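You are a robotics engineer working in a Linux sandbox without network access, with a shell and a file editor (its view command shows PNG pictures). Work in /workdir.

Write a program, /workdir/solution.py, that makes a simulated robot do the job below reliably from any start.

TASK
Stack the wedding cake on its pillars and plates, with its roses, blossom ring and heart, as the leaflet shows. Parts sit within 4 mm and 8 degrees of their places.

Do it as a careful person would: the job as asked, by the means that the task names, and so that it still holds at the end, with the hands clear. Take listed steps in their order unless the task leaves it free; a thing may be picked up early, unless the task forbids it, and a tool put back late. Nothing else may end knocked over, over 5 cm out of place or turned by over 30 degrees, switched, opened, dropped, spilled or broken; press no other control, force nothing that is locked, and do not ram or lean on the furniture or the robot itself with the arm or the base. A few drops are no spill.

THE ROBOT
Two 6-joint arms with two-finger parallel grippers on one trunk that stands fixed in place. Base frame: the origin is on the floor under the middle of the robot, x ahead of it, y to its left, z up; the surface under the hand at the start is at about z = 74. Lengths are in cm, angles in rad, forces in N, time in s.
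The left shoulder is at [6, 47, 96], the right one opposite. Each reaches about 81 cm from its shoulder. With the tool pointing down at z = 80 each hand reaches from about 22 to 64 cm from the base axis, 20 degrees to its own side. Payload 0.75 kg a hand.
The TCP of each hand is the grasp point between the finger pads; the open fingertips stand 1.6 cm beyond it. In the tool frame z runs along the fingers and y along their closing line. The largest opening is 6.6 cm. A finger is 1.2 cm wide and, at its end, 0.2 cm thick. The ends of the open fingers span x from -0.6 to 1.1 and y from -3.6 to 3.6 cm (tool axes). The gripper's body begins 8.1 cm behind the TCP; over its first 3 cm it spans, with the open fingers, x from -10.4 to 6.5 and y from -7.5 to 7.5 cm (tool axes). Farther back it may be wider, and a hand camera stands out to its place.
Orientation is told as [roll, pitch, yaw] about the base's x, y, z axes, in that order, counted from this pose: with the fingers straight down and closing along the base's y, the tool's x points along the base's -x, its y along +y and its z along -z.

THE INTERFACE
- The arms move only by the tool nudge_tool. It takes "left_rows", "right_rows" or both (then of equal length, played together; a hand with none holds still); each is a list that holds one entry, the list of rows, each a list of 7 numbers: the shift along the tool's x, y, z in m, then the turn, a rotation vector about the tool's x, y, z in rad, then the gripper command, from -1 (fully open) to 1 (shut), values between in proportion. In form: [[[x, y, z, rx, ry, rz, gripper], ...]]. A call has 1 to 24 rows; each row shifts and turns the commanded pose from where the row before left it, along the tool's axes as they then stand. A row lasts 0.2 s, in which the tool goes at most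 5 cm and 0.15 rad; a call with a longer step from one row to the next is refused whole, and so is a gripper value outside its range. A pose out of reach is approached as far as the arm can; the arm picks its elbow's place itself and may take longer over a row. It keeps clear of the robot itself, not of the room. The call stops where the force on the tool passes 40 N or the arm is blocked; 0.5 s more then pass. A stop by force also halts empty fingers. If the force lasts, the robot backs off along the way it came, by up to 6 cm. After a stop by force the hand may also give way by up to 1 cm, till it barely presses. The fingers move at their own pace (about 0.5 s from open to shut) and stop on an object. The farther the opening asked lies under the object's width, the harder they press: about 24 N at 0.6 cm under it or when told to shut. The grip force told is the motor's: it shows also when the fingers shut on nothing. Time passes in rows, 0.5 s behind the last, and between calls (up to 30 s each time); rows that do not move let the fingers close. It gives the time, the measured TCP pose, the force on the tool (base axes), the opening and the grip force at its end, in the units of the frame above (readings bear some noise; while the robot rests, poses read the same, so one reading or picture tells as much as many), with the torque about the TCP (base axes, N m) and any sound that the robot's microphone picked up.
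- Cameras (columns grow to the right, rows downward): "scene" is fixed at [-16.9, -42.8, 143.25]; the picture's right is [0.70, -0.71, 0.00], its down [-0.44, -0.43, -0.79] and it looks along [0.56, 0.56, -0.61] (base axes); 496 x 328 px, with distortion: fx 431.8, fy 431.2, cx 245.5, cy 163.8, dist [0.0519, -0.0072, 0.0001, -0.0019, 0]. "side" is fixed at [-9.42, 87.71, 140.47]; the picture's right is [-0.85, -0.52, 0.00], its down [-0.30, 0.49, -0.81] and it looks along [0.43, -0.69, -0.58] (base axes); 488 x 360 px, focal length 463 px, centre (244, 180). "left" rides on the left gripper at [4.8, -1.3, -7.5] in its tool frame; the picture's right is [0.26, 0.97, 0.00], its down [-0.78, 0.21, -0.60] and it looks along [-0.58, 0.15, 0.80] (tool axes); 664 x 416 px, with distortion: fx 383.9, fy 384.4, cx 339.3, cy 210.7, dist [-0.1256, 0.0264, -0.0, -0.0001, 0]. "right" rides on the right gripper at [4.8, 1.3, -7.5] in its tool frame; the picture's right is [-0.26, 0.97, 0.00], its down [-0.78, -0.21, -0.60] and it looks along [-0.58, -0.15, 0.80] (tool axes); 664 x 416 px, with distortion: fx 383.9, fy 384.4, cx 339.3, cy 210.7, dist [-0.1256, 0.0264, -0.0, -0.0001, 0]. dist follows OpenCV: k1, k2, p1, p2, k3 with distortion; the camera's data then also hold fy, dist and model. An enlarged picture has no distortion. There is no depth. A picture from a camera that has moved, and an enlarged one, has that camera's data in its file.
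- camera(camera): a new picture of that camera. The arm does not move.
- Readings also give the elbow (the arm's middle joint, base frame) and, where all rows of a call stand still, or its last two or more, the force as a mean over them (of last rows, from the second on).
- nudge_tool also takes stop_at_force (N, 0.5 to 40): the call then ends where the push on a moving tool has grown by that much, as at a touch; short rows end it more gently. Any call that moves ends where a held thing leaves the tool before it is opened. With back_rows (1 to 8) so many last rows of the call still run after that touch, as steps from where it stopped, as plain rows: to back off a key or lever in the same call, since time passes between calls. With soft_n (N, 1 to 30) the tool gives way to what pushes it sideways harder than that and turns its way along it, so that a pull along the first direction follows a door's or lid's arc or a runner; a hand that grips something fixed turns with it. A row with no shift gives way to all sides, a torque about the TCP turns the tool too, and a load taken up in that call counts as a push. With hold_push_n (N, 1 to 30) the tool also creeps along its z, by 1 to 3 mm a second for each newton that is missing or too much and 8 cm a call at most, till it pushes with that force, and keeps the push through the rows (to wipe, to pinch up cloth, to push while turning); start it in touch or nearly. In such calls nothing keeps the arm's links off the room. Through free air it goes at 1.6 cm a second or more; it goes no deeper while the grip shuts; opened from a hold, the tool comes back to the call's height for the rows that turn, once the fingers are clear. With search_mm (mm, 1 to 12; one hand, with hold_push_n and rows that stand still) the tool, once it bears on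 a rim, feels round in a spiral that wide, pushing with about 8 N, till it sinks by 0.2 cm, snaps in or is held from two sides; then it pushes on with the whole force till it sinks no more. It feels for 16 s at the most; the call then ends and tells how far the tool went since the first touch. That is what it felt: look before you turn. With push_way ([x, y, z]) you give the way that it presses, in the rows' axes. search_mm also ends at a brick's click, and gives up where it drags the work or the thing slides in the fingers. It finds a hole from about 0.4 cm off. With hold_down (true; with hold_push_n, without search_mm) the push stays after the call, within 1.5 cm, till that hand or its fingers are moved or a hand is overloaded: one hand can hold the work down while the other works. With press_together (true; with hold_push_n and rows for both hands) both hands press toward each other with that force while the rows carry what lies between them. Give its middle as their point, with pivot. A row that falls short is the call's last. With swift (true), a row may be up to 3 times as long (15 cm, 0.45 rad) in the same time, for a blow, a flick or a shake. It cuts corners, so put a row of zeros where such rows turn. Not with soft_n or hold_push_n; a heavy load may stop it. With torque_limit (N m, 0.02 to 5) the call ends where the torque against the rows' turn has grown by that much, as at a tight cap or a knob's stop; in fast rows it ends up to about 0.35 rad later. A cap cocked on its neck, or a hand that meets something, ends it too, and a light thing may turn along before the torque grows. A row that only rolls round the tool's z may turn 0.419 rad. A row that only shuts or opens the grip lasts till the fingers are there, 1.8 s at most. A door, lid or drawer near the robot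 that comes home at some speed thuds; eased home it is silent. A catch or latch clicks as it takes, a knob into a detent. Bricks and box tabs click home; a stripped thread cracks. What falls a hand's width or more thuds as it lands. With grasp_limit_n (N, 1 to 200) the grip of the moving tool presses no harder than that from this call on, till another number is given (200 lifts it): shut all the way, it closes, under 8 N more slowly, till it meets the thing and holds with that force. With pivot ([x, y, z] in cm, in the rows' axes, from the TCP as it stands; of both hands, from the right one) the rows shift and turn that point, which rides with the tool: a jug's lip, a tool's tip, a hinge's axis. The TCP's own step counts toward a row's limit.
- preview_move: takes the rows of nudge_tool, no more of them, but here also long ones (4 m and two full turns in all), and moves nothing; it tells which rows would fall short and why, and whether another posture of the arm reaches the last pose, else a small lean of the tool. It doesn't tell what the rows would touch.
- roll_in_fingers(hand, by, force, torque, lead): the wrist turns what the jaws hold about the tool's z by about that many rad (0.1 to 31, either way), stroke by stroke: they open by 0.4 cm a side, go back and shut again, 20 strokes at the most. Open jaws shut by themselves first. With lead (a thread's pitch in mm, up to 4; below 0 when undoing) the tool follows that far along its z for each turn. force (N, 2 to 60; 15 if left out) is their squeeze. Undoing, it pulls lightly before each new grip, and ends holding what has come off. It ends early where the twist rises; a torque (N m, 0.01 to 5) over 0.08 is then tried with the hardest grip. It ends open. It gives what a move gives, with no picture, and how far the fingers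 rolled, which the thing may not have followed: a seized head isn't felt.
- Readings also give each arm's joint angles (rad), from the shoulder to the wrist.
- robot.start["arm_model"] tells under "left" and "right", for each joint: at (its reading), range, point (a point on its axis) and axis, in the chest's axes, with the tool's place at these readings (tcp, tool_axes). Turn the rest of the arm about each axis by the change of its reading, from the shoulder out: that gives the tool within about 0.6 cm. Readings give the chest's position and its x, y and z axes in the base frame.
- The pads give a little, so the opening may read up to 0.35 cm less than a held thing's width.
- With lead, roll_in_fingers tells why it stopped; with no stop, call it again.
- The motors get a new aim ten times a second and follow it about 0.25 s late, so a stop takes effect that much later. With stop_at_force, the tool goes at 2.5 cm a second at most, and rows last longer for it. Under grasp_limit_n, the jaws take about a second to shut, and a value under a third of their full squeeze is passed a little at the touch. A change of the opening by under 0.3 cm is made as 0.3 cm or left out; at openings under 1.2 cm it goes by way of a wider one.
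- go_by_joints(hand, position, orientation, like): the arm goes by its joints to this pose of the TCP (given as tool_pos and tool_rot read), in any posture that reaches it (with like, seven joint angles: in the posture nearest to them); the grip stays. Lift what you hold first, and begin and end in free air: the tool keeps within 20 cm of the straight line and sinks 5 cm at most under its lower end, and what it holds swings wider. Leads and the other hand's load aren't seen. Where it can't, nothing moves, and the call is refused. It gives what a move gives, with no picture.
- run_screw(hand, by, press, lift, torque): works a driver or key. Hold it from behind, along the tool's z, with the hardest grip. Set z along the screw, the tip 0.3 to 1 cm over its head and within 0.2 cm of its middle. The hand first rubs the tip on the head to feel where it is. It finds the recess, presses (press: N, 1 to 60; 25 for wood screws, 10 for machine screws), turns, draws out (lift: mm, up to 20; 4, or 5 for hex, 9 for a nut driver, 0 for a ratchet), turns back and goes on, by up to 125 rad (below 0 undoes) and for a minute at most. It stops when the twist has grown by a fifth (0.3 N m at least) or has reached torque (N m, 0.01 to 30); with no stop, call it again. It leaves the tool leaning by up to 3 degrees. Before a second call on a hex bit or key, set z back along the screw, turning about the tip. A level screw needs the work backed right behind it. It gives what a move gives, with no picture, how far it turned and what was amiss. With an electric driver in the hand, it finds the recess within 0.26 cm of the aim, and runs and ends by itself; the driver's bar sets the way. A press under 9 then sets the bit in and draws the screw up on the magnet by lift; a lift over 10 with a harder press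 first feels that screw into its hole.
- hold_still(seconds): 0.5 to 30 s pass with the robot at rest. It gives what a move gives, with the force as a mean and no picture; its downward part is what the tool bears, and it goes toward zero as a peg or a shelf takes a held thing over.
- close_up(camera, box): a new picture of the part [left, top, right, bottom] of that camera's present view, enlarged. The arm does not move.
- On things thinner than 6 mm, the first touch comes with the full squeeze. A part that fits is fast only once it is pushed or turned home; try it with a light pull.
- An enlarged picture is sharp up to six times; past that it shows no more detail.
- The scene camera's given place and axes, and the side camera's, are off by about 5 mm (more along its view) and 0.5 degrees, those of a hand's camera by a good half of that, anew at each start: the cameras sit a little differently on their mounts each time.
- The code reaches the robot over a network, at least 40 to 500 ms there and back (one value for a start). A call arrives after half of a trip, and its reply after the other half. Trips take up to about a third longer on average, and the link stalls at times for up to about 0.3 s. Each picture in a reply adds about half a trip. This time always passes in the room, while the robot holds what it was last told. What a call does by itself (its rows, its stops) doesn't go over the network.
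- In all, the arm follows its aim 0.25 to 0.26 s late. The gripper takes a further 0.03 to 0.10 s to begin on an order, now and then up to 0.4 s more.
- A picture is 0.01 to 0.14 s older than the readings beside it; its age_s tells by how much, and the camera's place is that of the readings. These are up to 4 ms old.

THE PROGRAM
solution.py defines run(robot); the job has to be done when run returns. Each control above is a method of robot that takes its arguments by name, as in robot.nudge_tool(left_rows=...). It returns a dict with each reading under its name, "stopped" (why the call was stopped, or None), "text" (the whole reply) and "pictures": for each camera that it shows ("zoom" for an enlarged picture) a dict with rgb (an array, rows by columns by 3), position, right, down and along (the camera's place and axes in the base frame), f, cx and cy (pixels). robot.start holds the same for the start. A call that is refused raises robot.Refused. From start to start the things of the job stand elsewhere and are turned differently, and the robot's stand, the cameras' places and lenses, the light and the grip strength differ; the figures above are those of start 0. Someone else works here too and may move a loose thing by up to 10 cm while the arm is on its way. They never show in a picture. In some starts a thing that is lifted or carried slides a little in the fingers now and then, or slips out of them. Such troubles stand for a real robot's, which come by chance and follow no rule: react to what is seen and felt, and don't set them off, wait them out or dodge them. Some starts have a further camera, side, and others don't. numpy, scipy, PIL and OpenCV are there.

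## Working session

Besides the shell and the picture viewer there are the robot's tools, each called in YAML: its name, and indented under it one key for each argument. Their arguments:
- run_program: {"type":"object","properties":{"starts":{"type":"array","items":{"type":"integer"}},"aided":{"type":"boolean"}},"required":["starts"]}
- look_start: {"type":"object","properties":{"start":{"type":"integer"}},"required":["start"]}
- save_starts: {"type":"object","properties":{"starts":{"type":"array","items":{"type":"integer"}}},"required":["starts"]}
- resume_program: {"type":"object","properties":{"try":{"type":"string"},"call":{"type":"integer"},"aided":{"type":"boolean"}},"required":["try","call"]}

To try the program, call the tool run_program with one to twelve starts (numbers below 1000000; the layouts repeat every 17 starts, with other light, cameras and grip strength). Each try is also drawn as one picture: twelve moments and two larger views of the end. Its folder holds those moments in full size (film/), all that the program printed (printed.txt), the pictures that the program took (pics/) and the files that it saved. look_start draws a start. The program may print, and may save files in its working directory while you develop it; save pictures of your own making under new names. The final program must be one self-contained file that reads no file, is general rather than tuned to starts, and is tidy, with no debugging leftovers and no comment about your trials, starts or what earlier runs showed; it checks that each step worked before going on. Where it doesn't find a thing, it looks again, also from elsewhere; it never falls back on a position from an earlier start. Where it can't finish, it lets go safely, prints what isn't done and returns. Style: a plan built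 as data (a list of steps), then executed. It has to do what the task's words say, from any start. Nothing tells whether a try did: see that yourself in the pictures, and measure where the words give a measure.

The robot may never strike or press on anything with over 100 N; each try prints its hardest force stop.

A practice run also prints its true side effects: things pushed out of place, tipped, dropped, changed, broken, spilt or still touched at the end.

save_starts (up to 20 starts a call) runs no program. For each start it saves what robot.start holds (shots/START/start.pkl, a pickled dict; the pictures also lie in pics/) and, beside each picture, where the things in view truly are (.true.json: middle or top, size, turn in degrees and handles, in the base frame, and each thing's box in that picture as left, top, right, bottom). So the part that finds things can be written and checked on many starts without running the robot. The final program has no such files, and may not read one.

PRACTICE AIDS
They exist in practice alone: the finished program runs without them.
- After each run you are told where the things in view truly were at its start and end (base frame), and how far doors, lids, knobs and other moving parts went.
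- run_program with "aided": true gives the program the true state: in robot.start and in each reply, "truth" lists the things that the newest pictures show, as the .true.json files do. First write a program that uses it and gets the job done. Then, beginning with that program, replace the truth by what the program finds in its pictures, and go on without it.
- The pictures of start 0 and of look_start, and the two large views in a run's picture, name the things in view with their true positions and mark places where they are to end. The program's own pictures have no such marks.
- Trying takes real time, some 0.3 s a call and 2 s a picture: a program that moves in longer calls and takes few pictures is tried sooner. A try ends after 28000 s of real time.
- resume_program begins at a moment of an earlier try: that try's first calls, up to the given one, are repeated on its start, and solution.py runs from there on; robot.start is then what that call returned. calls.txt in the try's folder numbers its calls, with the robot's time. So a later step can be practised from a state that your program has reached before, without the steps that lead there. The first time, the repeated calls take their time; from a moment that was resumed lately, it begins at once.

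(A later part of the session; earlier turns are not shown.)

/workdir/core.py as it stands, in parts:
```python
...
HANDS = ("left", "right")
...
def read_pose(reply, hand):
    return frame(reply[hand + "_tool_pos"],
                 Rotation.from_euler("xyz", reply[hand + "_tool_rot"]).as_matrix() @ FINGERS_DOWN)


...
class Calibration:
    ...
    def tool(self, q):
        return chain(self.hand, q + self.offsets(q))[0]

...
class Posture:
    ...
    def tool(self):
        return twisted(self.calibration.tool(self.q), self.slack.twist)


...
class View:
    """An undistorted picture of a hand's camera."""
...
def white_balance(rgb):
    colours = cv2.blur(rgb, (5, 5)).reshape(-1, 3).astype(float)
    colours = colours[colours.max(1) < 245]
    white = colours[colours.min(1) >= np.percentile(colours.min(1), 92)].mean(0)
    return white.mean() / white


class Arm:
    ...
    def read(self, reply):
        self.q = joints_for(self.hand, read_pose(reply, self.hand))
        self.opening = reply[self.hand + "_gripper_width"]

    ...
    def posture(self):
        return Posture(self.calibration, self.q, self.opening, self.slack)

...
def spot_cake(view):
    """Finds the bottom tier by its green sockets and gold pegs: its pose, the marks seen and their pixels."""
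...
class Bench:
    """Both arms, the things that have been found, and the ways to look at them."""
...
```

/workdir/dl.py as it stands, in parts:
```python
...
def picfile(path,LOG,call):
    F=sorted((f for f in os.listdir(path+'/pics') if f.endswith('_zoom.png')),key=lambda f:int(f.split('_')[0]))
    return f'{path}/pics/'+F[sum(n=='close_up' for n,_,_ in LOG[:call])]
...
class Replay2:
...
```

```bash
cd /workdir; cat > t53.py <<'EOF'
from dl import *
for s,n in((42,90),(48,73)):
    path=f'runs/022_start{s}';R=Replay2(path);B=Bench(R);L=R.L;pose={h:read_pose(L[0][2],h) for h in HANDS};print(s)
    for k,(name,kw,r) in enumerate(L[:n]):
        for a in B.arms.values():
            if a.hand+'_tool_pos' in r: a.read(r)
        if name=='close_up':
            a=B.arms[kw['camera']];p=dict(r['pictures']['zoom'],rgb=np.array(Image.open(picfile(path,L,k)).convert('RGB')))
            f=spot_cake(View(a.hand,p,{h:e.posture() for h,e in B.arms.items()},white_balance(p['rgb'])))
            if f: print(k,a.hand[0],a.tool()[:3,3].round(),f[0][:2,3].round(1),end=' | ')
    print()
EOF
python t53.py
```

```text
42
5 r [ 27.  -2. 105.] [43.7  0.8] | 7 l [50. 16. 97.] [42.6 -2.9] | 11 l [26. -6. 95.] [42.9  1.2] | 16 l [42. 19. 95.] [44.1 -2.2] | 18 l [37. 19. 95.] [44.6 -1.5] | 21 l [ 31.  -1. 100.] [42.9  1.1] | 51 r [28. -0. 97.] [35.5  1.4] | 54 r [ 47. -17.  96.] [35.   1.3] | 57 r [ 29.   2. 100.] [35.   1.7] | 59 r [ 49. -16.  97.] [35.2  2.1] | 61 r [27. -8. 95.] [34.7  1.9] | 63 r [26. -3. 95.] [34.9  1.7] | 66 r [ 33. -12.  98.] [35.4  2.4] | 77 r [ 51. -42.  90.] [36.6 -0.3] | 87 r [ 27.  -2. 105.] [35.4  1.5] | 
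48
2 l [ 27.  12. 105.] [42.7 10.6] | 5 l [ 34.   4. 101.] [43.4 10.6] | 7 l [42. 28. 96.] [45.9  5.9] | 10 l [27.  0. 95.] [38.5 14.5] | 12 l [39. 26. 97.] [38.1 12.5] | 14 l [52. 24. 98.] [36.6 11.1] | 36 r [44. -7. 96.] [38.4 14.3] | 39 r [25.  7. 95.] [37.7 11.9] | 43 r [47. -8. 95.] [39.1 12.9] | 45 r [26.  9. 96.] [39.  12.6] | 48 r [44. -6. 97.] [37.9 13.8] | 58 r [ 52. -33.  89.] [36.4 15.6] | 70 l [ 27.  12. 105.] [37.5 13. ] | 
```

```bash
cd /workdir; ls; wc -l src/*; cat src/h_bench.py
```

```text
G.pkl
base.py
c1.py
c2.py
c3.py
cal7.pkl
core.py
dev_exp.py
dev_job.py
dev_prev.py
dev_rec.py
dev_survey.py
dl.py
dv.py
exp7.py
f1.py
g1.py
g2.py
g3.py
g4.py
geo.py
gfit.py
held.pkl
kin.py
mk.sh
mont.py
pics
plot.py
runs
shots
solution.py
src
start0
sub.py
surv.py
survey_run.py
t1.py
t10.py
t11.py
t12.py
t13.py
t14.py
t15.py
t16.py
t17.py
t18.py
t19.py
t2.py
t20.py
t21.py
t22.py
t23.py
t24.py
t25.py
t26.py
t27.py
t28.py
t29.py
t3.py
t30.py
t31.py
t32.py
t33.py
t34.py
t35.py
t36.py
t37.py
t38.py
t39.py
t4.py
t40.py
t41.py
t42.py
t43.py
t44.py
t45.py
t46.py
t47.py
t48.py
t49.py
t5.py
t50.py
t51.py
t52.py
t53.py
t6.py
t7.py
t8.py
t9.py
view
   219 src/a_frames.py
   121 src/b_solids.py
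   130 src/c_shapes.py
   342 src/d_vision.py
   219 src/e_room.py
   143 src/f_arm.py
   281 src/g_find.py
   297 src/h_bench.py
   204 src/i_grasp.py
   302 src/j_job.py
    10 src/k_run.py
  2268 total


# ---------------------------------------------------------------- the robot and what it knows

LOW_THINGS = blocks((18, 90, -70, 90, TABLE, TABLE + 9.5))


def thinned(items, count):
    """At most so many of the items, picked evenly but in no regular pattern."""
    return items[np.argsort(np.arange(len(items)) * 0.618034 % 1)[:count]]


class Bench:
    """Both arms, the things that have been found, and the ways to look at them."""

    def __init__(self, robot):
        self.robot = robot
        self.arms = {hand: Arm(robot, hand) for hand in HANDS}
        for hand, arm in self.arms.items():
            arm.other = self.arms[OTHER[hand]]
        self.searched = []
        self.forget_all()

    def forget_all(self):
        for hand, arm in self.arms.items():
            arm.calibration = Calibration(hand, arm.calibration.given_mount)
        self.things, self.cake, self.edge, self.doubt = [], None, None, (0.12, 0.003)
        self.unknown = [(LOW_THINGS, frame())]

    def stacked(self):
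        return [self.cake] + [thing for thing in self.things if thing.seat]

    def room(self, arm, without=(), alone=False, seen=False):
        """What this arm has to keep clear of; alone leaves out the other arm, seen what has not been looked at."""
        other = arm.other
        bodies = [(thing.shape, thing.pose) for thing in self.things if not thing.holder and thing not in without]
        if not alone:
            bodies += arm_bodies(other.hand, other.tool(), other.opening)
            bodies += [(other.held.shape, other.tool() @ other.held.pose)] if other.held else []
        return Room(bodies if seen else bodies + self.unknown)

    def travel(self, arm, goal):
        """Goes to these joint readings; the other arm makes way if it has to and is free."""
        other, room = arm.other, self.room(arm)
        gaps = [space.clearance(arm.hand, arm.calibration.tool(goal)[None], arm.opening, arm.held)[0]
                for space in (room, self.room(arm, alone=True))]
        path = find_route(arm, room, arm.q, goal) if gaps[0] > min(gaps[1] - 0.01, 1.5) else None
        if path is None and not other.held and abs(other.q - REST).max() > 0.1:
            self.travel(other, REST)
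            path = find_route(arm, self.room(arm), arm.q, goal)
        if path is None:
            raise Trouble(f"the {arm.hand} arm has no clear way")
        arm.slack = Slack(*self.doubt)
        arm.follow(paced(path, 1.3 if arm.held else 2.2), learn=0.4)

    def open_to(self, arm, opening):
        """Sets an empty hand's opening, where there is room for that."""
        if abs(arm.opening - opening) > 0.3:
            if opening > arm.opening and self.room(arm).clearance(arm.hand, arm.tool()[None], opening)[0] < 0.8:
                self.travel(arm, REST)
            arm.set_opening(opening)

    def back_out(self, arm):
        """Takes a hand that has no clear way to its rest a little way off, in the direction that has most room."""
        if find_route(arm, self.room(arm, alone=True), arm.q, REST) is None:
            tool = arm.tool()
            back, outward = -tool[:3, 2], unit((tool[:3, 3] - SHOULDER[arm.hand]) * [1, 1, 0])
            ways = unit(np.array([UP, back, UP + back, UP + outward, UP - outward, 2 * UP - [1, 0, 0]]))
            paths = frame(tool[:3, 3] + ways[:, None] * np.arange(1.0, 9)[:, None], tool[:3, :3])
            spare = self.room(arm, seen=True).clearance(arm.hand, paths, arm.opening, arm.held)
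            reached = np.isfinite(awkwardness(arm.calibration.joints(paths), care=0.3)).cumprod(1)
            best = (reached * (spare + 1)).sum(1).argmax()
            arm.glide(paths[best, max(reached[best].sum() - 1, 0)])

    def rest(self):
        """Takes both arms out of the way, the one that is nearer its own side first."""
        for arm in sorted(self.arms.values(), key=lambda arm: abs(arm.tool()[1, 3] - SHOULDER[arm.hand][1])):
            self.travel(arm, REST)
            if not arm.held:
                self.open_to(arm, WIDE_OPEN)

    def look(self, arm, centre=None, radius=None):
        """A picture from this hand, enlarged around the centre if one is given."""
        whole = [0, 0, *arm.lens["rgb"].shape[1::-1]]
        reply = self.robot.close_up(camera=arm.hand, box=whole if centre is None else arm.frame_around(centre, radius))
        picture = reply["pictures"]["zoom"]
        balance = white_balance(picture["rgb"]) if arm.balance is None else arm.balance
        return View(arm.hand, picture, {hand: each.posture() for hand, each in self.arms.items()}, balance)

    def look_from(self, arm, tool):
        self.travel(arm, arm.calibration.joints(tool))
        return self.look(arm)

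    def find_cake(self):
        """Finds roughly where the bottom tier is, and returns the view that shows it."""
        for hand, x, y in (("left", 27, 12), ("right", 27, -2), ("left", 23, 26), ("left", 34, 8), ("right", 25, -20)):
            view = self.look_from(self.arms[hand], frame([x, y, 105], tool_turn(0, 0.05)))
            found = spot_cake(view)
            if found:
                self.cake = Thing("bottom", found[0]).expect(spread([3, 3, 0.01], [0.001, 0.001, 0.1]))
                self.things.append(self.cake)
                behind = shifted(standing(self.cake.place), [11, 0, 0])
                self.unknown += [(SHAPES["leaflet"], shifted(behind, [0, y, 0])) for y in (-18, 10)]
                return view
        raise Trouble("the bottom tier was not found")

    def confirm_cake(self, view):
        """Takes an earlier picture of the bottom tier again, to see that it still stands there."""
        arm = self.arms[view.hand]
        self.travel(arm, view.postures[view.hand].q)
        view.refresh()
        then, now = spot_cake(view), spot_cake(self.look(arm))
        if not (then and now) or np.linalg.norm((then[0] - now[0])[:3, 3]) > 0.6:
            raise Trouble("the bottom tier has been moved")

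    def calibrate(self, arm, count=5):
        """Looks at the bottom tier from the postures that tell most about this arm's errors."""
        room, top = self.room(arm, alone=True), self.cake.place + 6.5 * UP
        tools = thinned(gazes(arm, top, (22, 27, 32), (42, 58, 75), aims=(0.35, 0.5)), 400)
        marks = sight_lines(arm, tools, carry(self.cake.pose, CAKE_MARKS)).any(-1).sum(1)
        usable = (marks > 6) & (room.clearance(arm.hand, tools, arm.opening) > 2.2)
        tools, marks = tools[usable], marks[usable]
        postures = arm.calibration.joints(tools)
        slopes = np.array([np.c_[sum(arm.calibration.sensitivity(q)), np.eye(6)[:, [0, 1, 5]]] for q in postures])
        infos = np.swapaxes(slopes, 1, 2) @ Slack().info @ slopes
        known, sightings = np.diag(np.r_[Calibration.SPREAD, 3, 3, 0.1] ** -2.0), []
        merits = 0.3 * marks - awkwardness(postures)
        for _ in range(min(2 * count, len(tools))):
            best = (merits + np.linalg.slogdet(known + infos)[1] - 0.25 * abs(postures - arm.q).max(1)).argmax()
            merits[best] = -np.inf
            view = self.look_from(arm, tools[best])
            found = spot_cake(view)
            if found and np.linalg.norm(found[0][:3, 3] - self.cake.place) < 9:
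                arm.balance = view.balance if arm.balance is None else arm.balance
                known, sightings = known + infos[best], sightings + [(view, *found[1:])]
            if len(sightings) == count:
                break
        if len(sightings) < 3:
            raise Trouble(f"the {arm.hand} hand's camera does not find the bottom tier")
        views = [view for view, *_ in sightings]
        calibrate_on_marks(sightings, self.cake)
        fit(views, [self.cake], loose=[] if self.cake.seen else [self.cake], calibrate=True, slide=0.9,
            reach=(0.4, 0.3, 0.2))
        return views

    def scan(self, arm, points, count, earlier=(), distances=(24, 30)):
        """Pictures that, with the earlier ones, show these points from several sides."""
        aims = points[np.linspace(0, len(points) - 1, min(len(points), 9)).astype(int)]
        tools = np.vstack([gazes(arm, aim, distances, (55, 75), headings=10, aims=(0.3, 0.5)) for aim in aims])
        tools = thinned(tools, 900)
        room, screens = self.room(arm, alone=True), self.room(arm, alone=True, seen=True)
        known, views = np.tile(np.eye(3) / 60 ** 2, (len(points), 1, 1)), []
        for view in earlier:
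            shown = view.inside(*view.project(points)) & ~view.hidden(points, self.things)
            known += insight(unit(points - view.eye) / 30 * shown[:, None])
        for _ in range(count if len(tools) else 0):
            tool, learnt = best_gaze(arm, room, screens, tools, points, known)
            if tool is not None:
                views.append(self.look_from(arm, tool))
                known, tools = known + learnt, tools[np.linalg.norm(tools - tool, axis=(1, 2)) > 3]
        return views

    def ground(self, hand):
        """Points over the part of the table where this arm's parts may be."""
        x, y = (grid.ravel() for grid in np.meshgrid(np.arange(-17, 21, 3.3), np.arange(0, 50, 3.3)))
        points = self.cake.place + np.c_[x, SIDE[hand] * y, np.full(len(x), 2.0)]
        return points[(np.hypot(x, y) > 12) & (points[:, 0] > 19.5) & ((x < 14) | (y > 16))]

    def table_box(self, height):
        x, y, _ = self.cake.place
        return [18.5, y - 56, TABLE + 0.2], [x + 24, y + 58, TABLE + height]

    def find_furniture(self, views, kinds):
        """Finds the trays or the leaflet, each on its side of the cake."""
        volume = Volume(views, *self.table_box(1.2), 0.4, [self.cake])
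        for kind in kinds:
            side = SIDE.get(kind.split()[0], 0)
            found = proposals(volume, kind, floor_under([]), 2 if side else 1)
            found = [pose for _, pose in found if side * (pose[1, 3] - self.cake.place[1]) >= 0]
            if not found:
                raise Trouble(f"the {kind} was not found")
            thing = Thing(kind, found[0]).expect(spread([1, 1, 0.01], [0.001, 0.001, 0.06]))
            self.things.append(thing)
            fit(views, [thing], self.things, [thing], reach=(0.8, 0.5, 0.3), steady=True)

    def missing(self):
        kinds = list(PARTS)
        for thing in self.things:
            if thing.kind in kinds:
                kinds.remove(thing.kind)
        return kinds

    def nearest_arm(self, place):
        return min(self.arms.values(), key=lambda arm: np.linalg.norm(place - SHOULDER[arm.hand]))

    def gather(self, views, box, grounds):
        """Finds the missing parts in the views, and adds closer views and ones from elsewhere as long as it has to."""
        for least in (0.78, 0.7, 0.55):
            found, doubtful = find_parts(views, self.things, self.missing(), box, least)
            self.things += found
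            if not self.missing() or least < 0.6:
                return
            for thing in doubtful:
                points = thing.middle + ring_at(circle(1.2, 4), 1.2)
                views += self.scan(self.nearest_arm(thing.place), points, 3, distances=(17, 21))
            for hand, points in grounds.items() if len(doubtful) < len(self.missing()) or least < 0.75 else ():
                views += self.scan(self.arms[hand], points, 3, views, distances=(20, 26))

    def landmarks(self):
        """The things with edges that are plain enough to set the views right by."""
        return [thing for thing in self.things if thing.kind not in ("leaflet", "pink", "red", "heart") and not thing.holder]

    def map_table(self):
        """Calibrates the arms and finds everything on the table."""
        first, views = self.find_cake(), []
        for hand, arm in self.arms.items():
            views += self.calibrate(arm)
            views += self.scan(arm, self.ground(hand), 8)
        self.confirm_cake(first)
        self.find_furniture(views, (*TRAYS, "leaflet"))
        fit(views, self.landmarks(), self.things, self.landmarks(), reach=(0.8, 0.5, 0.3, 0.2, 0.12), calibrate=True)
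        self.unknown = self.unknown[:1]
        self.gather(views, self.table_box(7.2), {hand: self.ground(hand) for hand in HANDS})
        for thing in self.landmarks():
            if thing.kind in PARTS:
                resting(thing, floor_under(self.things))
        fit(views, self.landmarks(), self.things, self.landmarks(), reach=(0.25, 0.15, 0.1), calibrate=True)
        self.unknown, self.edge, self.doubt = [], table_edge(views, self.things), (0.25, 0.007)

    def survey(self):
        """Maps the table, from the beginning again if that goes wrong."""
        for _ in range(2):
            try:
                return self.map_table()
            except Trouble:
                self.rest()
                self.forget_all()
        self.map_table()

    def stack_shows(self):
        """Whether the last fit found the stack where it is believed to be."""
        scores, seen = np.array([(thing.score, thing.seen) for thing in self.stacked() if thing.kind in PLAIN_EDGES]).T
        return scores @ seen > 0.42 * seen.sum()

    def find_stack(self, arm):
        """Finds the bottom tier where it has been moved to, with what is stacked on it."""
        x, y, _ = self.cake.place
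        top = max(thing.place[2] + HEIGHT[thing.kind] for thing in self.stacked())
        self.unknown = [(LOW_THINGS, frame()), (Shape([lathe([(19, TABLE), (19, top)], "dark", (x, y), step=100)]), frame())]
        self.rest()
        views = self.scan(arm, self.cake.place + ring_at(circle(13, 8), 2.0), 6, distances=(30, 38, 46))
        volume = Volume(views, [x - 24, y - 24, TABLE + 0.2], [x + 24, y + 24, TABLE + 7], 0.4, [])
        found = max(candidates(volume, views, [], "bottom", 2), key=lambda thing: thing.score, default=None)
        if found is None:
            raise Trouble("the bottom tier was not found")
        fit(views, [found], loose=[found.expect(spread([1, 1, 0.01], [0.001, 0.001, 0.1]), standing(
            [*found.place[:2], TABLE], yaw_of(found.pose)))], reach=(0.5, 0.3, 0.2, 0.12))
        turn = wrapped(yaw_of(found.pose) - yaw_of(self.cake.pose), np.pi / 2)
        move = standing([*found.place[:2], TABLE], yaw_of(self.cake.pose) + turn) @ inverse(self.cake.pose)
        for thing in self.stacked():
            thing.pose = move @ thing.pose
        self.unknown = []

    def recheck(self, views):
        """Sets the views right by the things that they show, and forgets the loose parts that are not there."""
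        fit(views, self.landmarks(), self.things, reach=(0.6, 0.35, 0.2, 0.12))
        for part in [thing for thing in self.things if thing.kind in PARTS and not thing.seat]:
            some = views_of(part, views, self.things, 6)
            if sum(view.inside(*view.project(part.middle), 40) for view in some) > 2:
                fit(some, [part], self.things, [resting(part, floor_under(self.things))], steady=True)
                if not shows(some, part, self.things):
                    self.things.remove(part)

    def look_around(self, place):
        """Looks for the missing parts near this place."""
        self.unknown, arm = [(LOW_THINGS, frame())], self.nearest_arm(place)
        spots = place[:2] + np.vstack([circle(radius, count) for radius, count in ((3, 5), (7, 10), (11, 14))])
        points = np.c_[spots, floor_under(self.things)(spots) + 1.5][spots[:, 0] > 19.5]
        low, high = self.table_box(7.2)
        views = self.scan(arm, points, 7)
        self.recheck(views)
        self.gather(views, (np.maximum(low, place - [14, 14, 99]), np.minimum(high, place + [14, 14, 99])), {arm.hand: points})
        self.unknown = []

    def look_everywhere(self):
        """Finds the trays and all the loose parts anew, and the cake if it has been moved."""
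        self.unknown, grounds = [(LOW_THINGS, frame())], {hand: self.ground(hand) for hand in HANDS}
        views = [view for hand, arm in self.arms.items() for view in self.scan(arm, grounds[hand], 9)]
        self.things = self.stacked() + [thing for thing in self.things if thing.kind == "leaflet"]
        fit(views, self.landmarks(), self.things, reach=(0.5, 0.3, 0.2, 0.12))
        if not self.stack_shows():
            self.find_stack(self.nearest_arm(self.cake.place))
            self.unknown = [(LOW_THINGS, frame())]
        self.find_furniture(views, TRAYS)
        fit(views, self.landmarks(), self.things, self.things[-2:], reach=(0.5, 0.3, 0.2, 0.12))
        self.gather(views, self.table_box(7.2), grounds)
        self.unknown = []
```

```bash
cd /workdir; cat src/j_job.py src/k_run.py
```

```text
# ---------------------------------------------------------------- the job

FIRM_GRIP, GENTLE_GRIP = 200, 15
SETBACKS = 14
AIMS = (0.0, 0.0, 0.13, -0.13)  # along the watching hand's line of sight, where the cameras are least sure


def nearest_turn(seat, pose, order):
    """The seat, turned about its axis toward the pose in steps that look the same (any turn, for a round part)."""
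    yaw = yaw_of(inverse(seat) @ pose)
    return seat @ standing((0, 0, 0), yaw if order == AROUND else yaw - wrapped(yaw, 2 * np.pi / order))


class Job(Bench):
    """Carries out the steps of the plan."""

    def seat(self, step, spot, near=None):
        """A part's pose when it is in place, turned like a pose near it; a plate's lies over the pillars as they stand."""
        support = next(thing for thing in self.stacked() if thing.kind == step.support)
        seat = standing(carry(support.pose, [*step.spots[spot], step.height]), yaw_of(support.pose))
        tops = [carry(thing.pose, HEIGHT[thing.kind] * UP) for thing in self.things
                if thing.seat and thing.kind in ("long", "short") and thing.seat[0].support == step.support]
        if step.kind in ("large", "small") and len(tops) == 4:
            seat[:2, 3] = np.mean(tops, 0)[:2]
        if step.kind == "heart":
            seat = standing(seat[:3, 3], np.pi / 2 + wrapped(yaw_of(self.cake.pose), np.pi / 2))
        return seat if near is None else nearest_turn(seat, near, step.order)

    def measure(self, views, parts=(), slide=0.0):
        """Fits these parts and what is stacked to the views; the bottom tier is the anchor."""
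        loose = [thing for thing in self.stacked()[1:] if thing.kind in PLAIN_EDGES and thing not in parts]
        for thing in loose:
            thing.expect(spread([0.07, 0.07, 0.03], [0.008, 0.008, 0.02]), self.seat(*thing.seat, thing.pose))
        fit(views, [self.cake, *loose, *parts], self.things, [*loose, *parts], slide=slide)

    def watch(self, handling, step):
        """The other hand's picture of the seat."""
        watcher, seat = handling.arm.other, self.seat(step, handling.spot)
        return self.look(watcher, carry(seat, step.depth * UP), 3.0 + SHAPES[step.kind].radius)

    def observe(self, handling, step, earlier=()):
        """Measures the held part over its seat with both cameras. Returns the views and the part's seat."""
        arm, part = handling.arm, handling.part
        arm.other.loosen(0.0)
        views = [*earlier, self.watch(handling, step), self.look(arm)]
        usual, before = part.score, part.pose
        self.measure(views, [part.expect(spread(0.1, 0.04))], slide=0.0 if earlier else 0.3)
        if part.score < 0.75 * usual:
            fitted, part.pose, views = (part.pose, part.score), before, views[-2:]
            self.regain(views, part)
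            if part.score < 0.85 * usual:
                part.pose, part.score = fitted
        return views, self.seat(step, handling.spot, arm.tool() @ part.pose)

    def regain(self, views, part):
        """Finds how a part lies in the fingers, where it may have slid or swung."""
        loosely, start = spread([0.3, 0.12, 0.3], [0.04, 0.12, 0.05]), part.pose
        self.measure(views, [part.expect(loosely)], slide=0.8)
        swings = [frame(PAD, about(1, angle)) @ frame(-PAD) @ start for angle in (0.2, -0.2, 0.45, -0.45)]
        fit_from([part.pose, *swings], views, part, self.things, loosely, slide=0.8)
        if part.kind in LARGE:
            turn_to_fit(views, part, self.things, 7)
        self.measure(views, [part.expect(loosely)], slide=0.3)

    def vantages(self, arm, step, seat):
        """Two tool poses from which the other hand sees the held part over its seat; the better one comes last."""
        watcher, hover = arm.other, shifted(seat, (step.depth + 0.5) * UP) @ inverse(arm.held.pose)
        entry = carry(seat, (step.depth + 0.25) * UP)
        points = entry + ring_at(PEGS[step.support] @ seat[:2, :2].T if step.kind in ("large", "small") else circle(0.3, 3), 0.0)
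        bodies = [(thing.shape, thing.pose) for thing in self.things if not thing.holder]
        bodies += [*arm_bodies(arm.hand, hover, arm.opening), (arm.held.shape, shifted(seat, (step.depth + HOVER) * UP))]
        screens = Room(bodies)
        room = Room(bodies + [body for shift in ([0, 0, 2.5], [0, 0, -step.depth - 0.5], -STAND_OFF * hover[:3, 2])
                              for body in arm_bodies(arm.hand, shifted(hover, shift), arm.opening + 1.6)])
        distances = np.array([14, 18, 24]) + (3 if step.kind in LARGE else 0)
        tools = gazes(watcher, entry - (step.depth > 2) * UP, distances, (6, 15, 27, 42), aims=(0.25, 0.5))
        tools = tools[sight_lines(watcher, tools, entry[None] + (HOVER + 1.0) * UP).any((1, 2))]
        known = np.eye(3) / 80 ** 2 + 0.3 * insight(sight_lines(arm, hover[None], points))[0]
        main, learnt = best_gaze(watcher, room, screens, tools, points, known)
        if main is None:
            raise Trouble(f"the {watcher.hand} hand has nowhere to watch from")
        if step.kind == "top":
            points = points + (HOVER - 0.4) * UP
            tools = gazes(watcher, points[0], (13, 16, 20), (-33, -25), aims=(0.25, 0.5))
        else:
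            sights = unit(carry(np.r_[[main], tools], watcher.calibration.mount()[None, :3, 3])[:, 0] - entry)
            tools = tools[sights[1:] @ sights[0] < 0.9]
        second, _ = best_gaze(watcher, room, screens, tools, points, known + learnt)
        return [main] if second is None else [second, main]

    def hover_pose(self, handling, step):
        """The easiest of the tool poses that hold the part, as it lies in the fingers, over its seat."""
        arm, order = handling.arm, step.order
        seat = self.seat(step, handling.spot, arm.tool() @ arm.held.pose)
        tools = seat @ standing((0, 0, 0), np.arange(order) * 2 * np.pi / order) @ inverse(arm.held.pose)
        room = self.room(arm, alone=True, without=[arm.held])
        costs = working_costs(arm, room, tools, arm.opening + 0.9, step.depth + HOVER, np.zeros(order))
        if not np.isfinite(costs).any():
            nearly = shifted(tools, 0.35 * UP)
            costs = working_costs(arm, room, nearly, arm.opening + 0.6, step.depth + HOVER - 0.35, np.zeros(order), care=0.6)
        if not np.isfinite(costs).any():
            raise Trouble(f"the {arm.hand} arm cannot bring the part to its place")
        hovers = shifted(tools, (step.depth + HOVER) * UP)
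        efforts = abs(np.nan_to_num(arm.calibration.joints(hovers)) - arm.q).max(1)
        return hovers[(costs + 0.1 * efforts + 0.6 * efforts.clip(0, 0.3)).argmin()]

    def pick(self, handling):
        """Looks at the part from close by, takes it and lifts it."""
        arm, part = handling.arm, handling.part
        back = frame([0, 0, -STAND_OFF])
        self.open_to(arm, min(handling.width + 1.6, WIDE_OPEN))
        self.travel(arm, arm.calibration.joints(part.pose @ handling.grasp @ back))
        believed, view = part.place, self.look(arm)
        arm.slack.info = Slack().info
        fit([view], [part], self.things, [part.expect(spread([0.5, 0.5, 0.05], [0.01, 0.01, 0.06]))], slide=0.8)
        if not shows([view], part, self.things) and all(np.linalg.norm(believed - place) > 0.7 for place in self.searched):
            raise Lost(part, believed)
        if handling.gap < 1.6:
            arm.set_opening(handling.width + handling.gap)
        tool = part.pose @ handling.grasp
        spare = self.room(arm, without=[part], alone=True).clearance(arm.hand, tool[None], arm.opening)[0]
        tool = shifted(tool, np.clip(-spare, 0, 0.9 if part.kind == "heart" else 0.3) * UP)
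        arm.settle(tool @ frame([0, 0, -2.0]), PAD, tool[:3, 2], tolerance=0.12)
        arm.glide(tool, step=0.4)
        arm.set_opening(0, FIRM_GRIP if part.kind in LARGE else GENTLE_GRIP)
        if abs(arm.opening - handling.width) > 0.55 or arm.opening < 0.25:
            arm.set_opening(handling.width + handling.gap)
            arm.glide(tool @ back)
            raise Lost(part, believed)
        part.origin, part.pose = part.pose, inverse(arm.tool()) @ part.pose
        part.pose[1, 3] = inverse(handling.grasp)[1, 3]
        part.holder, arm.held = arm.hand, part
        arm.glide(shifted(arm.tool(), 3.0 * UP), step=0.5)

    def bring(self, handling, step):
        """Carries the held part over its seat and finds how it lies in the fingers. Returns the views of it."""
        arm, watcher, views, sought = handling.arm, handling.arm.other, [], False
        for _ in range(5):
            hover = self.hover_pose(handling, step)
            handling.aim = shifted(hover, -(step.depth + HOVER) * UP)
            if views and apart(arm.tool(), hover) < 3.0:
                return views
            self.travel(arm, arm.calibration.joints(hover))
            views = []
            for tool in self.vantages(arm, step, self.seat(step, handling.spot, hover @ arm.held.pose)):
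                if apart(watcher.tool(), tool) > 1.5:
                    self.travel(watcher, watcher.calibration.joints(tool))
                views.append(self.watch(handling, step))
            views.append(self.look(arm))
            self.regain(views, handling.part)
            if not (sought or self.stack_shows()):
                self.find_stack(watcher)
                views, sought = [], True
        raise Trouble(f"a part for {step.name} does not keep still in the fingers")

    def line_up(self, handling, step, views, aim):
        """Holds the part upright just over its seat, as both cameras see it. Tells whether that came about."""
        arm, part = handling.arm, handling.part
        seat = self.seat(step, handling.spot, arm.tool() @ part.pose)
        offset = aim * unit((seat[:3, 3] - views[-2].eye) * [1, 1, 0]) + (step.depth + 0.55) * UP
        for attempt in range(5):
            arm.settle(shifted(seat, offset) @ inverse(part.pose), part.place, -UP)
            views, seat = self.observe(handling, step, views[:1])
            miss = twist_between(shifted(seat, offset), arm.tool() @ part.pose)
            if np.linalg.norm(miss[:2]) < 0.1 + 0.02 * attempt and np.linalg.norm(miss[3:]) < 0.04 + 0.008 * attempt:
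                return True
        return False

    def lower(self, handling, step):
        """Lowers the part straight into its seat, and lifts it again if it meets a rim. Tells whether it went in."""
        arm, part = handling.arm, handling.part
        seat = self.seat(step, handling.spot)
        for height in [step.depth - 0.8] * (step.depth > 1.5) + [0.05, -0.15]:
            arm.glide(shifted(arm.tool(), (seat[2, 3] + height - carry(arm.tool(), part.place)[2]) * UP), step=0.25)
            _, seat = self.observe(handling, step)
            miss = twist_between(seat, arm.tool() @ part.pose)
            if miss[2] > step.depth - 0.3 or np.linalg.norm(miss[:2]) > 0.6 or np.linalg.norm(miss[3:]) > 0.17:
                arm.glide(shifted(arm.tool(), (step.depth + HOVER - miss[2]) * UP), step=0.4)
                return False
            if miss[2] < 0.3:
                break
        return True

    def let_go(self, arm):
        """Opens the fingers as far as there is room for, and draws them back."""
        part, tool = arm.held, arm.tool()
        roomy = self.room(arm).clearance(arm.hand, tool[None], arm.opening + 1.8)[0] > 0.3
        part.pose, part.holder, arm.held = tool @ part.pose, None, None
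        arm.set_opening(arm.opening + (1.8 if roomy else 1.0))
        arm.glide(tool @ frame([0, 0, -STAND_OFF]), step=0.5)

    def check(self, step, spot, part, views):
        """Marks a part as stacked if the views show it in its seat."""
        guesses = [self.seat(step, spot, part.pose), part.pose]
        self.measure(views, [part.expect(spread(0.15, 0.05))], slide=0.3)
        fit_from(guesses, views, part, self.things, spread(0.1, 0.05))
        if not shows(views, part, self.things):
            raise Lost(part, part.place)
        miss = twist_between(part.pose, self.seat(step, spot, part.pose))
        if np.linalg.norm(miss[:3]) < 0.36 and np.linalg.norm(miss[3:]) < 0.125:
            part.seat = step, spot

    def place(self, handling, step):
        """Brings the held part into its seat and lets go. Returns both hands' views of it."""
        for aim in AIMS:
            if self.line_up(handling, step, self.bring(handling, step), aim) and self.lower(handling, step):
                self.let_go(handling.arm)
                handling.arm.other.loosen(0.0)
                return [self.watch(handling, step), self.look(handling.arm)]
        raise Trouble(f"a part of {step.name} would not go into its seat")

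    def free_spots(self, step):
        return [spot for spot in range(len(step.spots)) if all(thing.seat != (step, spot) for thing in self.things)]

    def free_seats(self, step):
        return {spot: self.seat(step, spot) for spot in self.free_spots(step)}

    def choose(self, step):
        """How the next part of a step is taken, and by which rule it is set in; one that lies on the cake goes first."""
        parts = [thing for thing in self.things if thing.kind == step.kind and not thing.seat]
        on_cake = [part for part in parts if part.middle[2] > TABLE + ICING["bottom"]]
        if not parts:
            raise Trouble(f"a part for {step.name} was not found")
        ways = [(step, self.free_seats(step)), (step, {})]
        if step.kind == "heart" and not on_cake:  # once it stands in its socket, it can be turned
            ways.insert(1, (replace(step, any_turn=True), self.free_seats(step)))
        for care, (way, seats) in itertools.product((1.0, 0.5), ways):
            handling = choose_handling(self, way, on_cake or parts, seats, care)
            if handling:
                return handling, way
        raise Trouble(f"no hand can take a part for {step.name}")

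    def advance(self, step):
        """Brings one more part of this step to its place, or nearer to it. A tool pose that fails is shunned."""
        handling, way = self.choose(step)
        try:
            self.open_to(handling.arm.other, WIDE_OPEN)
            self.pick(handling)
            if handling.spot is not None:
                return self.check(step, handling.spot, handling.part, self.place(handling, way))
        except Trouble:
            handling.arm.shunned.append(handling.aim)
            raise
        self.set_down(handling.arm)

    def set_down(self, arm):
        """Lays the held part on a free spot, or back where it was; it then has to be found again."""
        part = arm.held
        step = next(step for step in PLAN if step.kind == part.kind and self.free_spots(step))
        onward = onward_test(self, replace(step, any_turn=step.kind == "heart"), self.free_seats(step).values())
        tool = parking(self, arm, onward)
        if tool is None:
            tool = shifted(part.origin, 0.2 * UP) @ inverse(part.pose)
        self.travel(arm, arm.calibration.joints(shifted(tool, 4 * UP)))
        arm.settle(shifted(tool, 1.5 * UP), PAD, -UP, tolerance=0.2)
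        arm.glide(tool, step=0.3)
        self.let_go(arm)
        raise Lost(part, part.place)

    def recover(self, trouble):
        """Frees the hands, and looks for what is not where it was believed to be."""
        if isinstance(trouble, Lost):
            self.things = [thing for thing in self.things if thing is not trouble.part]
            self.searched.append(trouble.place)
        for arm in self.arms.values():
            self.back_out(arm)
        for arm in self.arms.values():
            if arm.held:
                self.set_down(arm)
        self.rest()
        if isinstance(trouble, Lost):
            self.look_around(trouble.place)
        if self.missing() or not isinstance(trouble, Lost):
            self.look_everywhere()

    def execute(self, plan):
        """Does the steps in their order, each till all its parts are seen to be in place."""
        goes, trouble = 0, Trouble("not all parts were found") if self.missing() else None
        for step in plan:
            while self.free_spots(step):
                goes += 1
                if goes > len(self.stacked()) + SETBACKS:
                    raise trouble or Trouble(f"a part of {step.name} does not sit as it should")
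                try:
                    if trouble:
                        self.recover(trouble)
                        trouble = None
                    self.advance(step)
                except (Trouble, self.robot.Refused, ValueError) as error:
                    trouble = error

    def withdraw(self):
        """Puts down what a hand still holds, and takes the hands away."""
        for arm in self.arms.values():
            with suppress(Trouble):
                self.back_out(arm)
                if arm.held:
                    self.set_down(arm)
        with suppress(Trouble):
            self.rest()


def run(robot):
    job = Job(robot)
    try:
        job.survey()
        job.execute(PLAN)
    except (Trouble, robot.Refused, ValueError) as trouble:
        print(f"Stopped, as {trouble}. Not done:", ", ".join(step.name for step in PLAN if job.free_spots(step)))
    job.withdraw()
```

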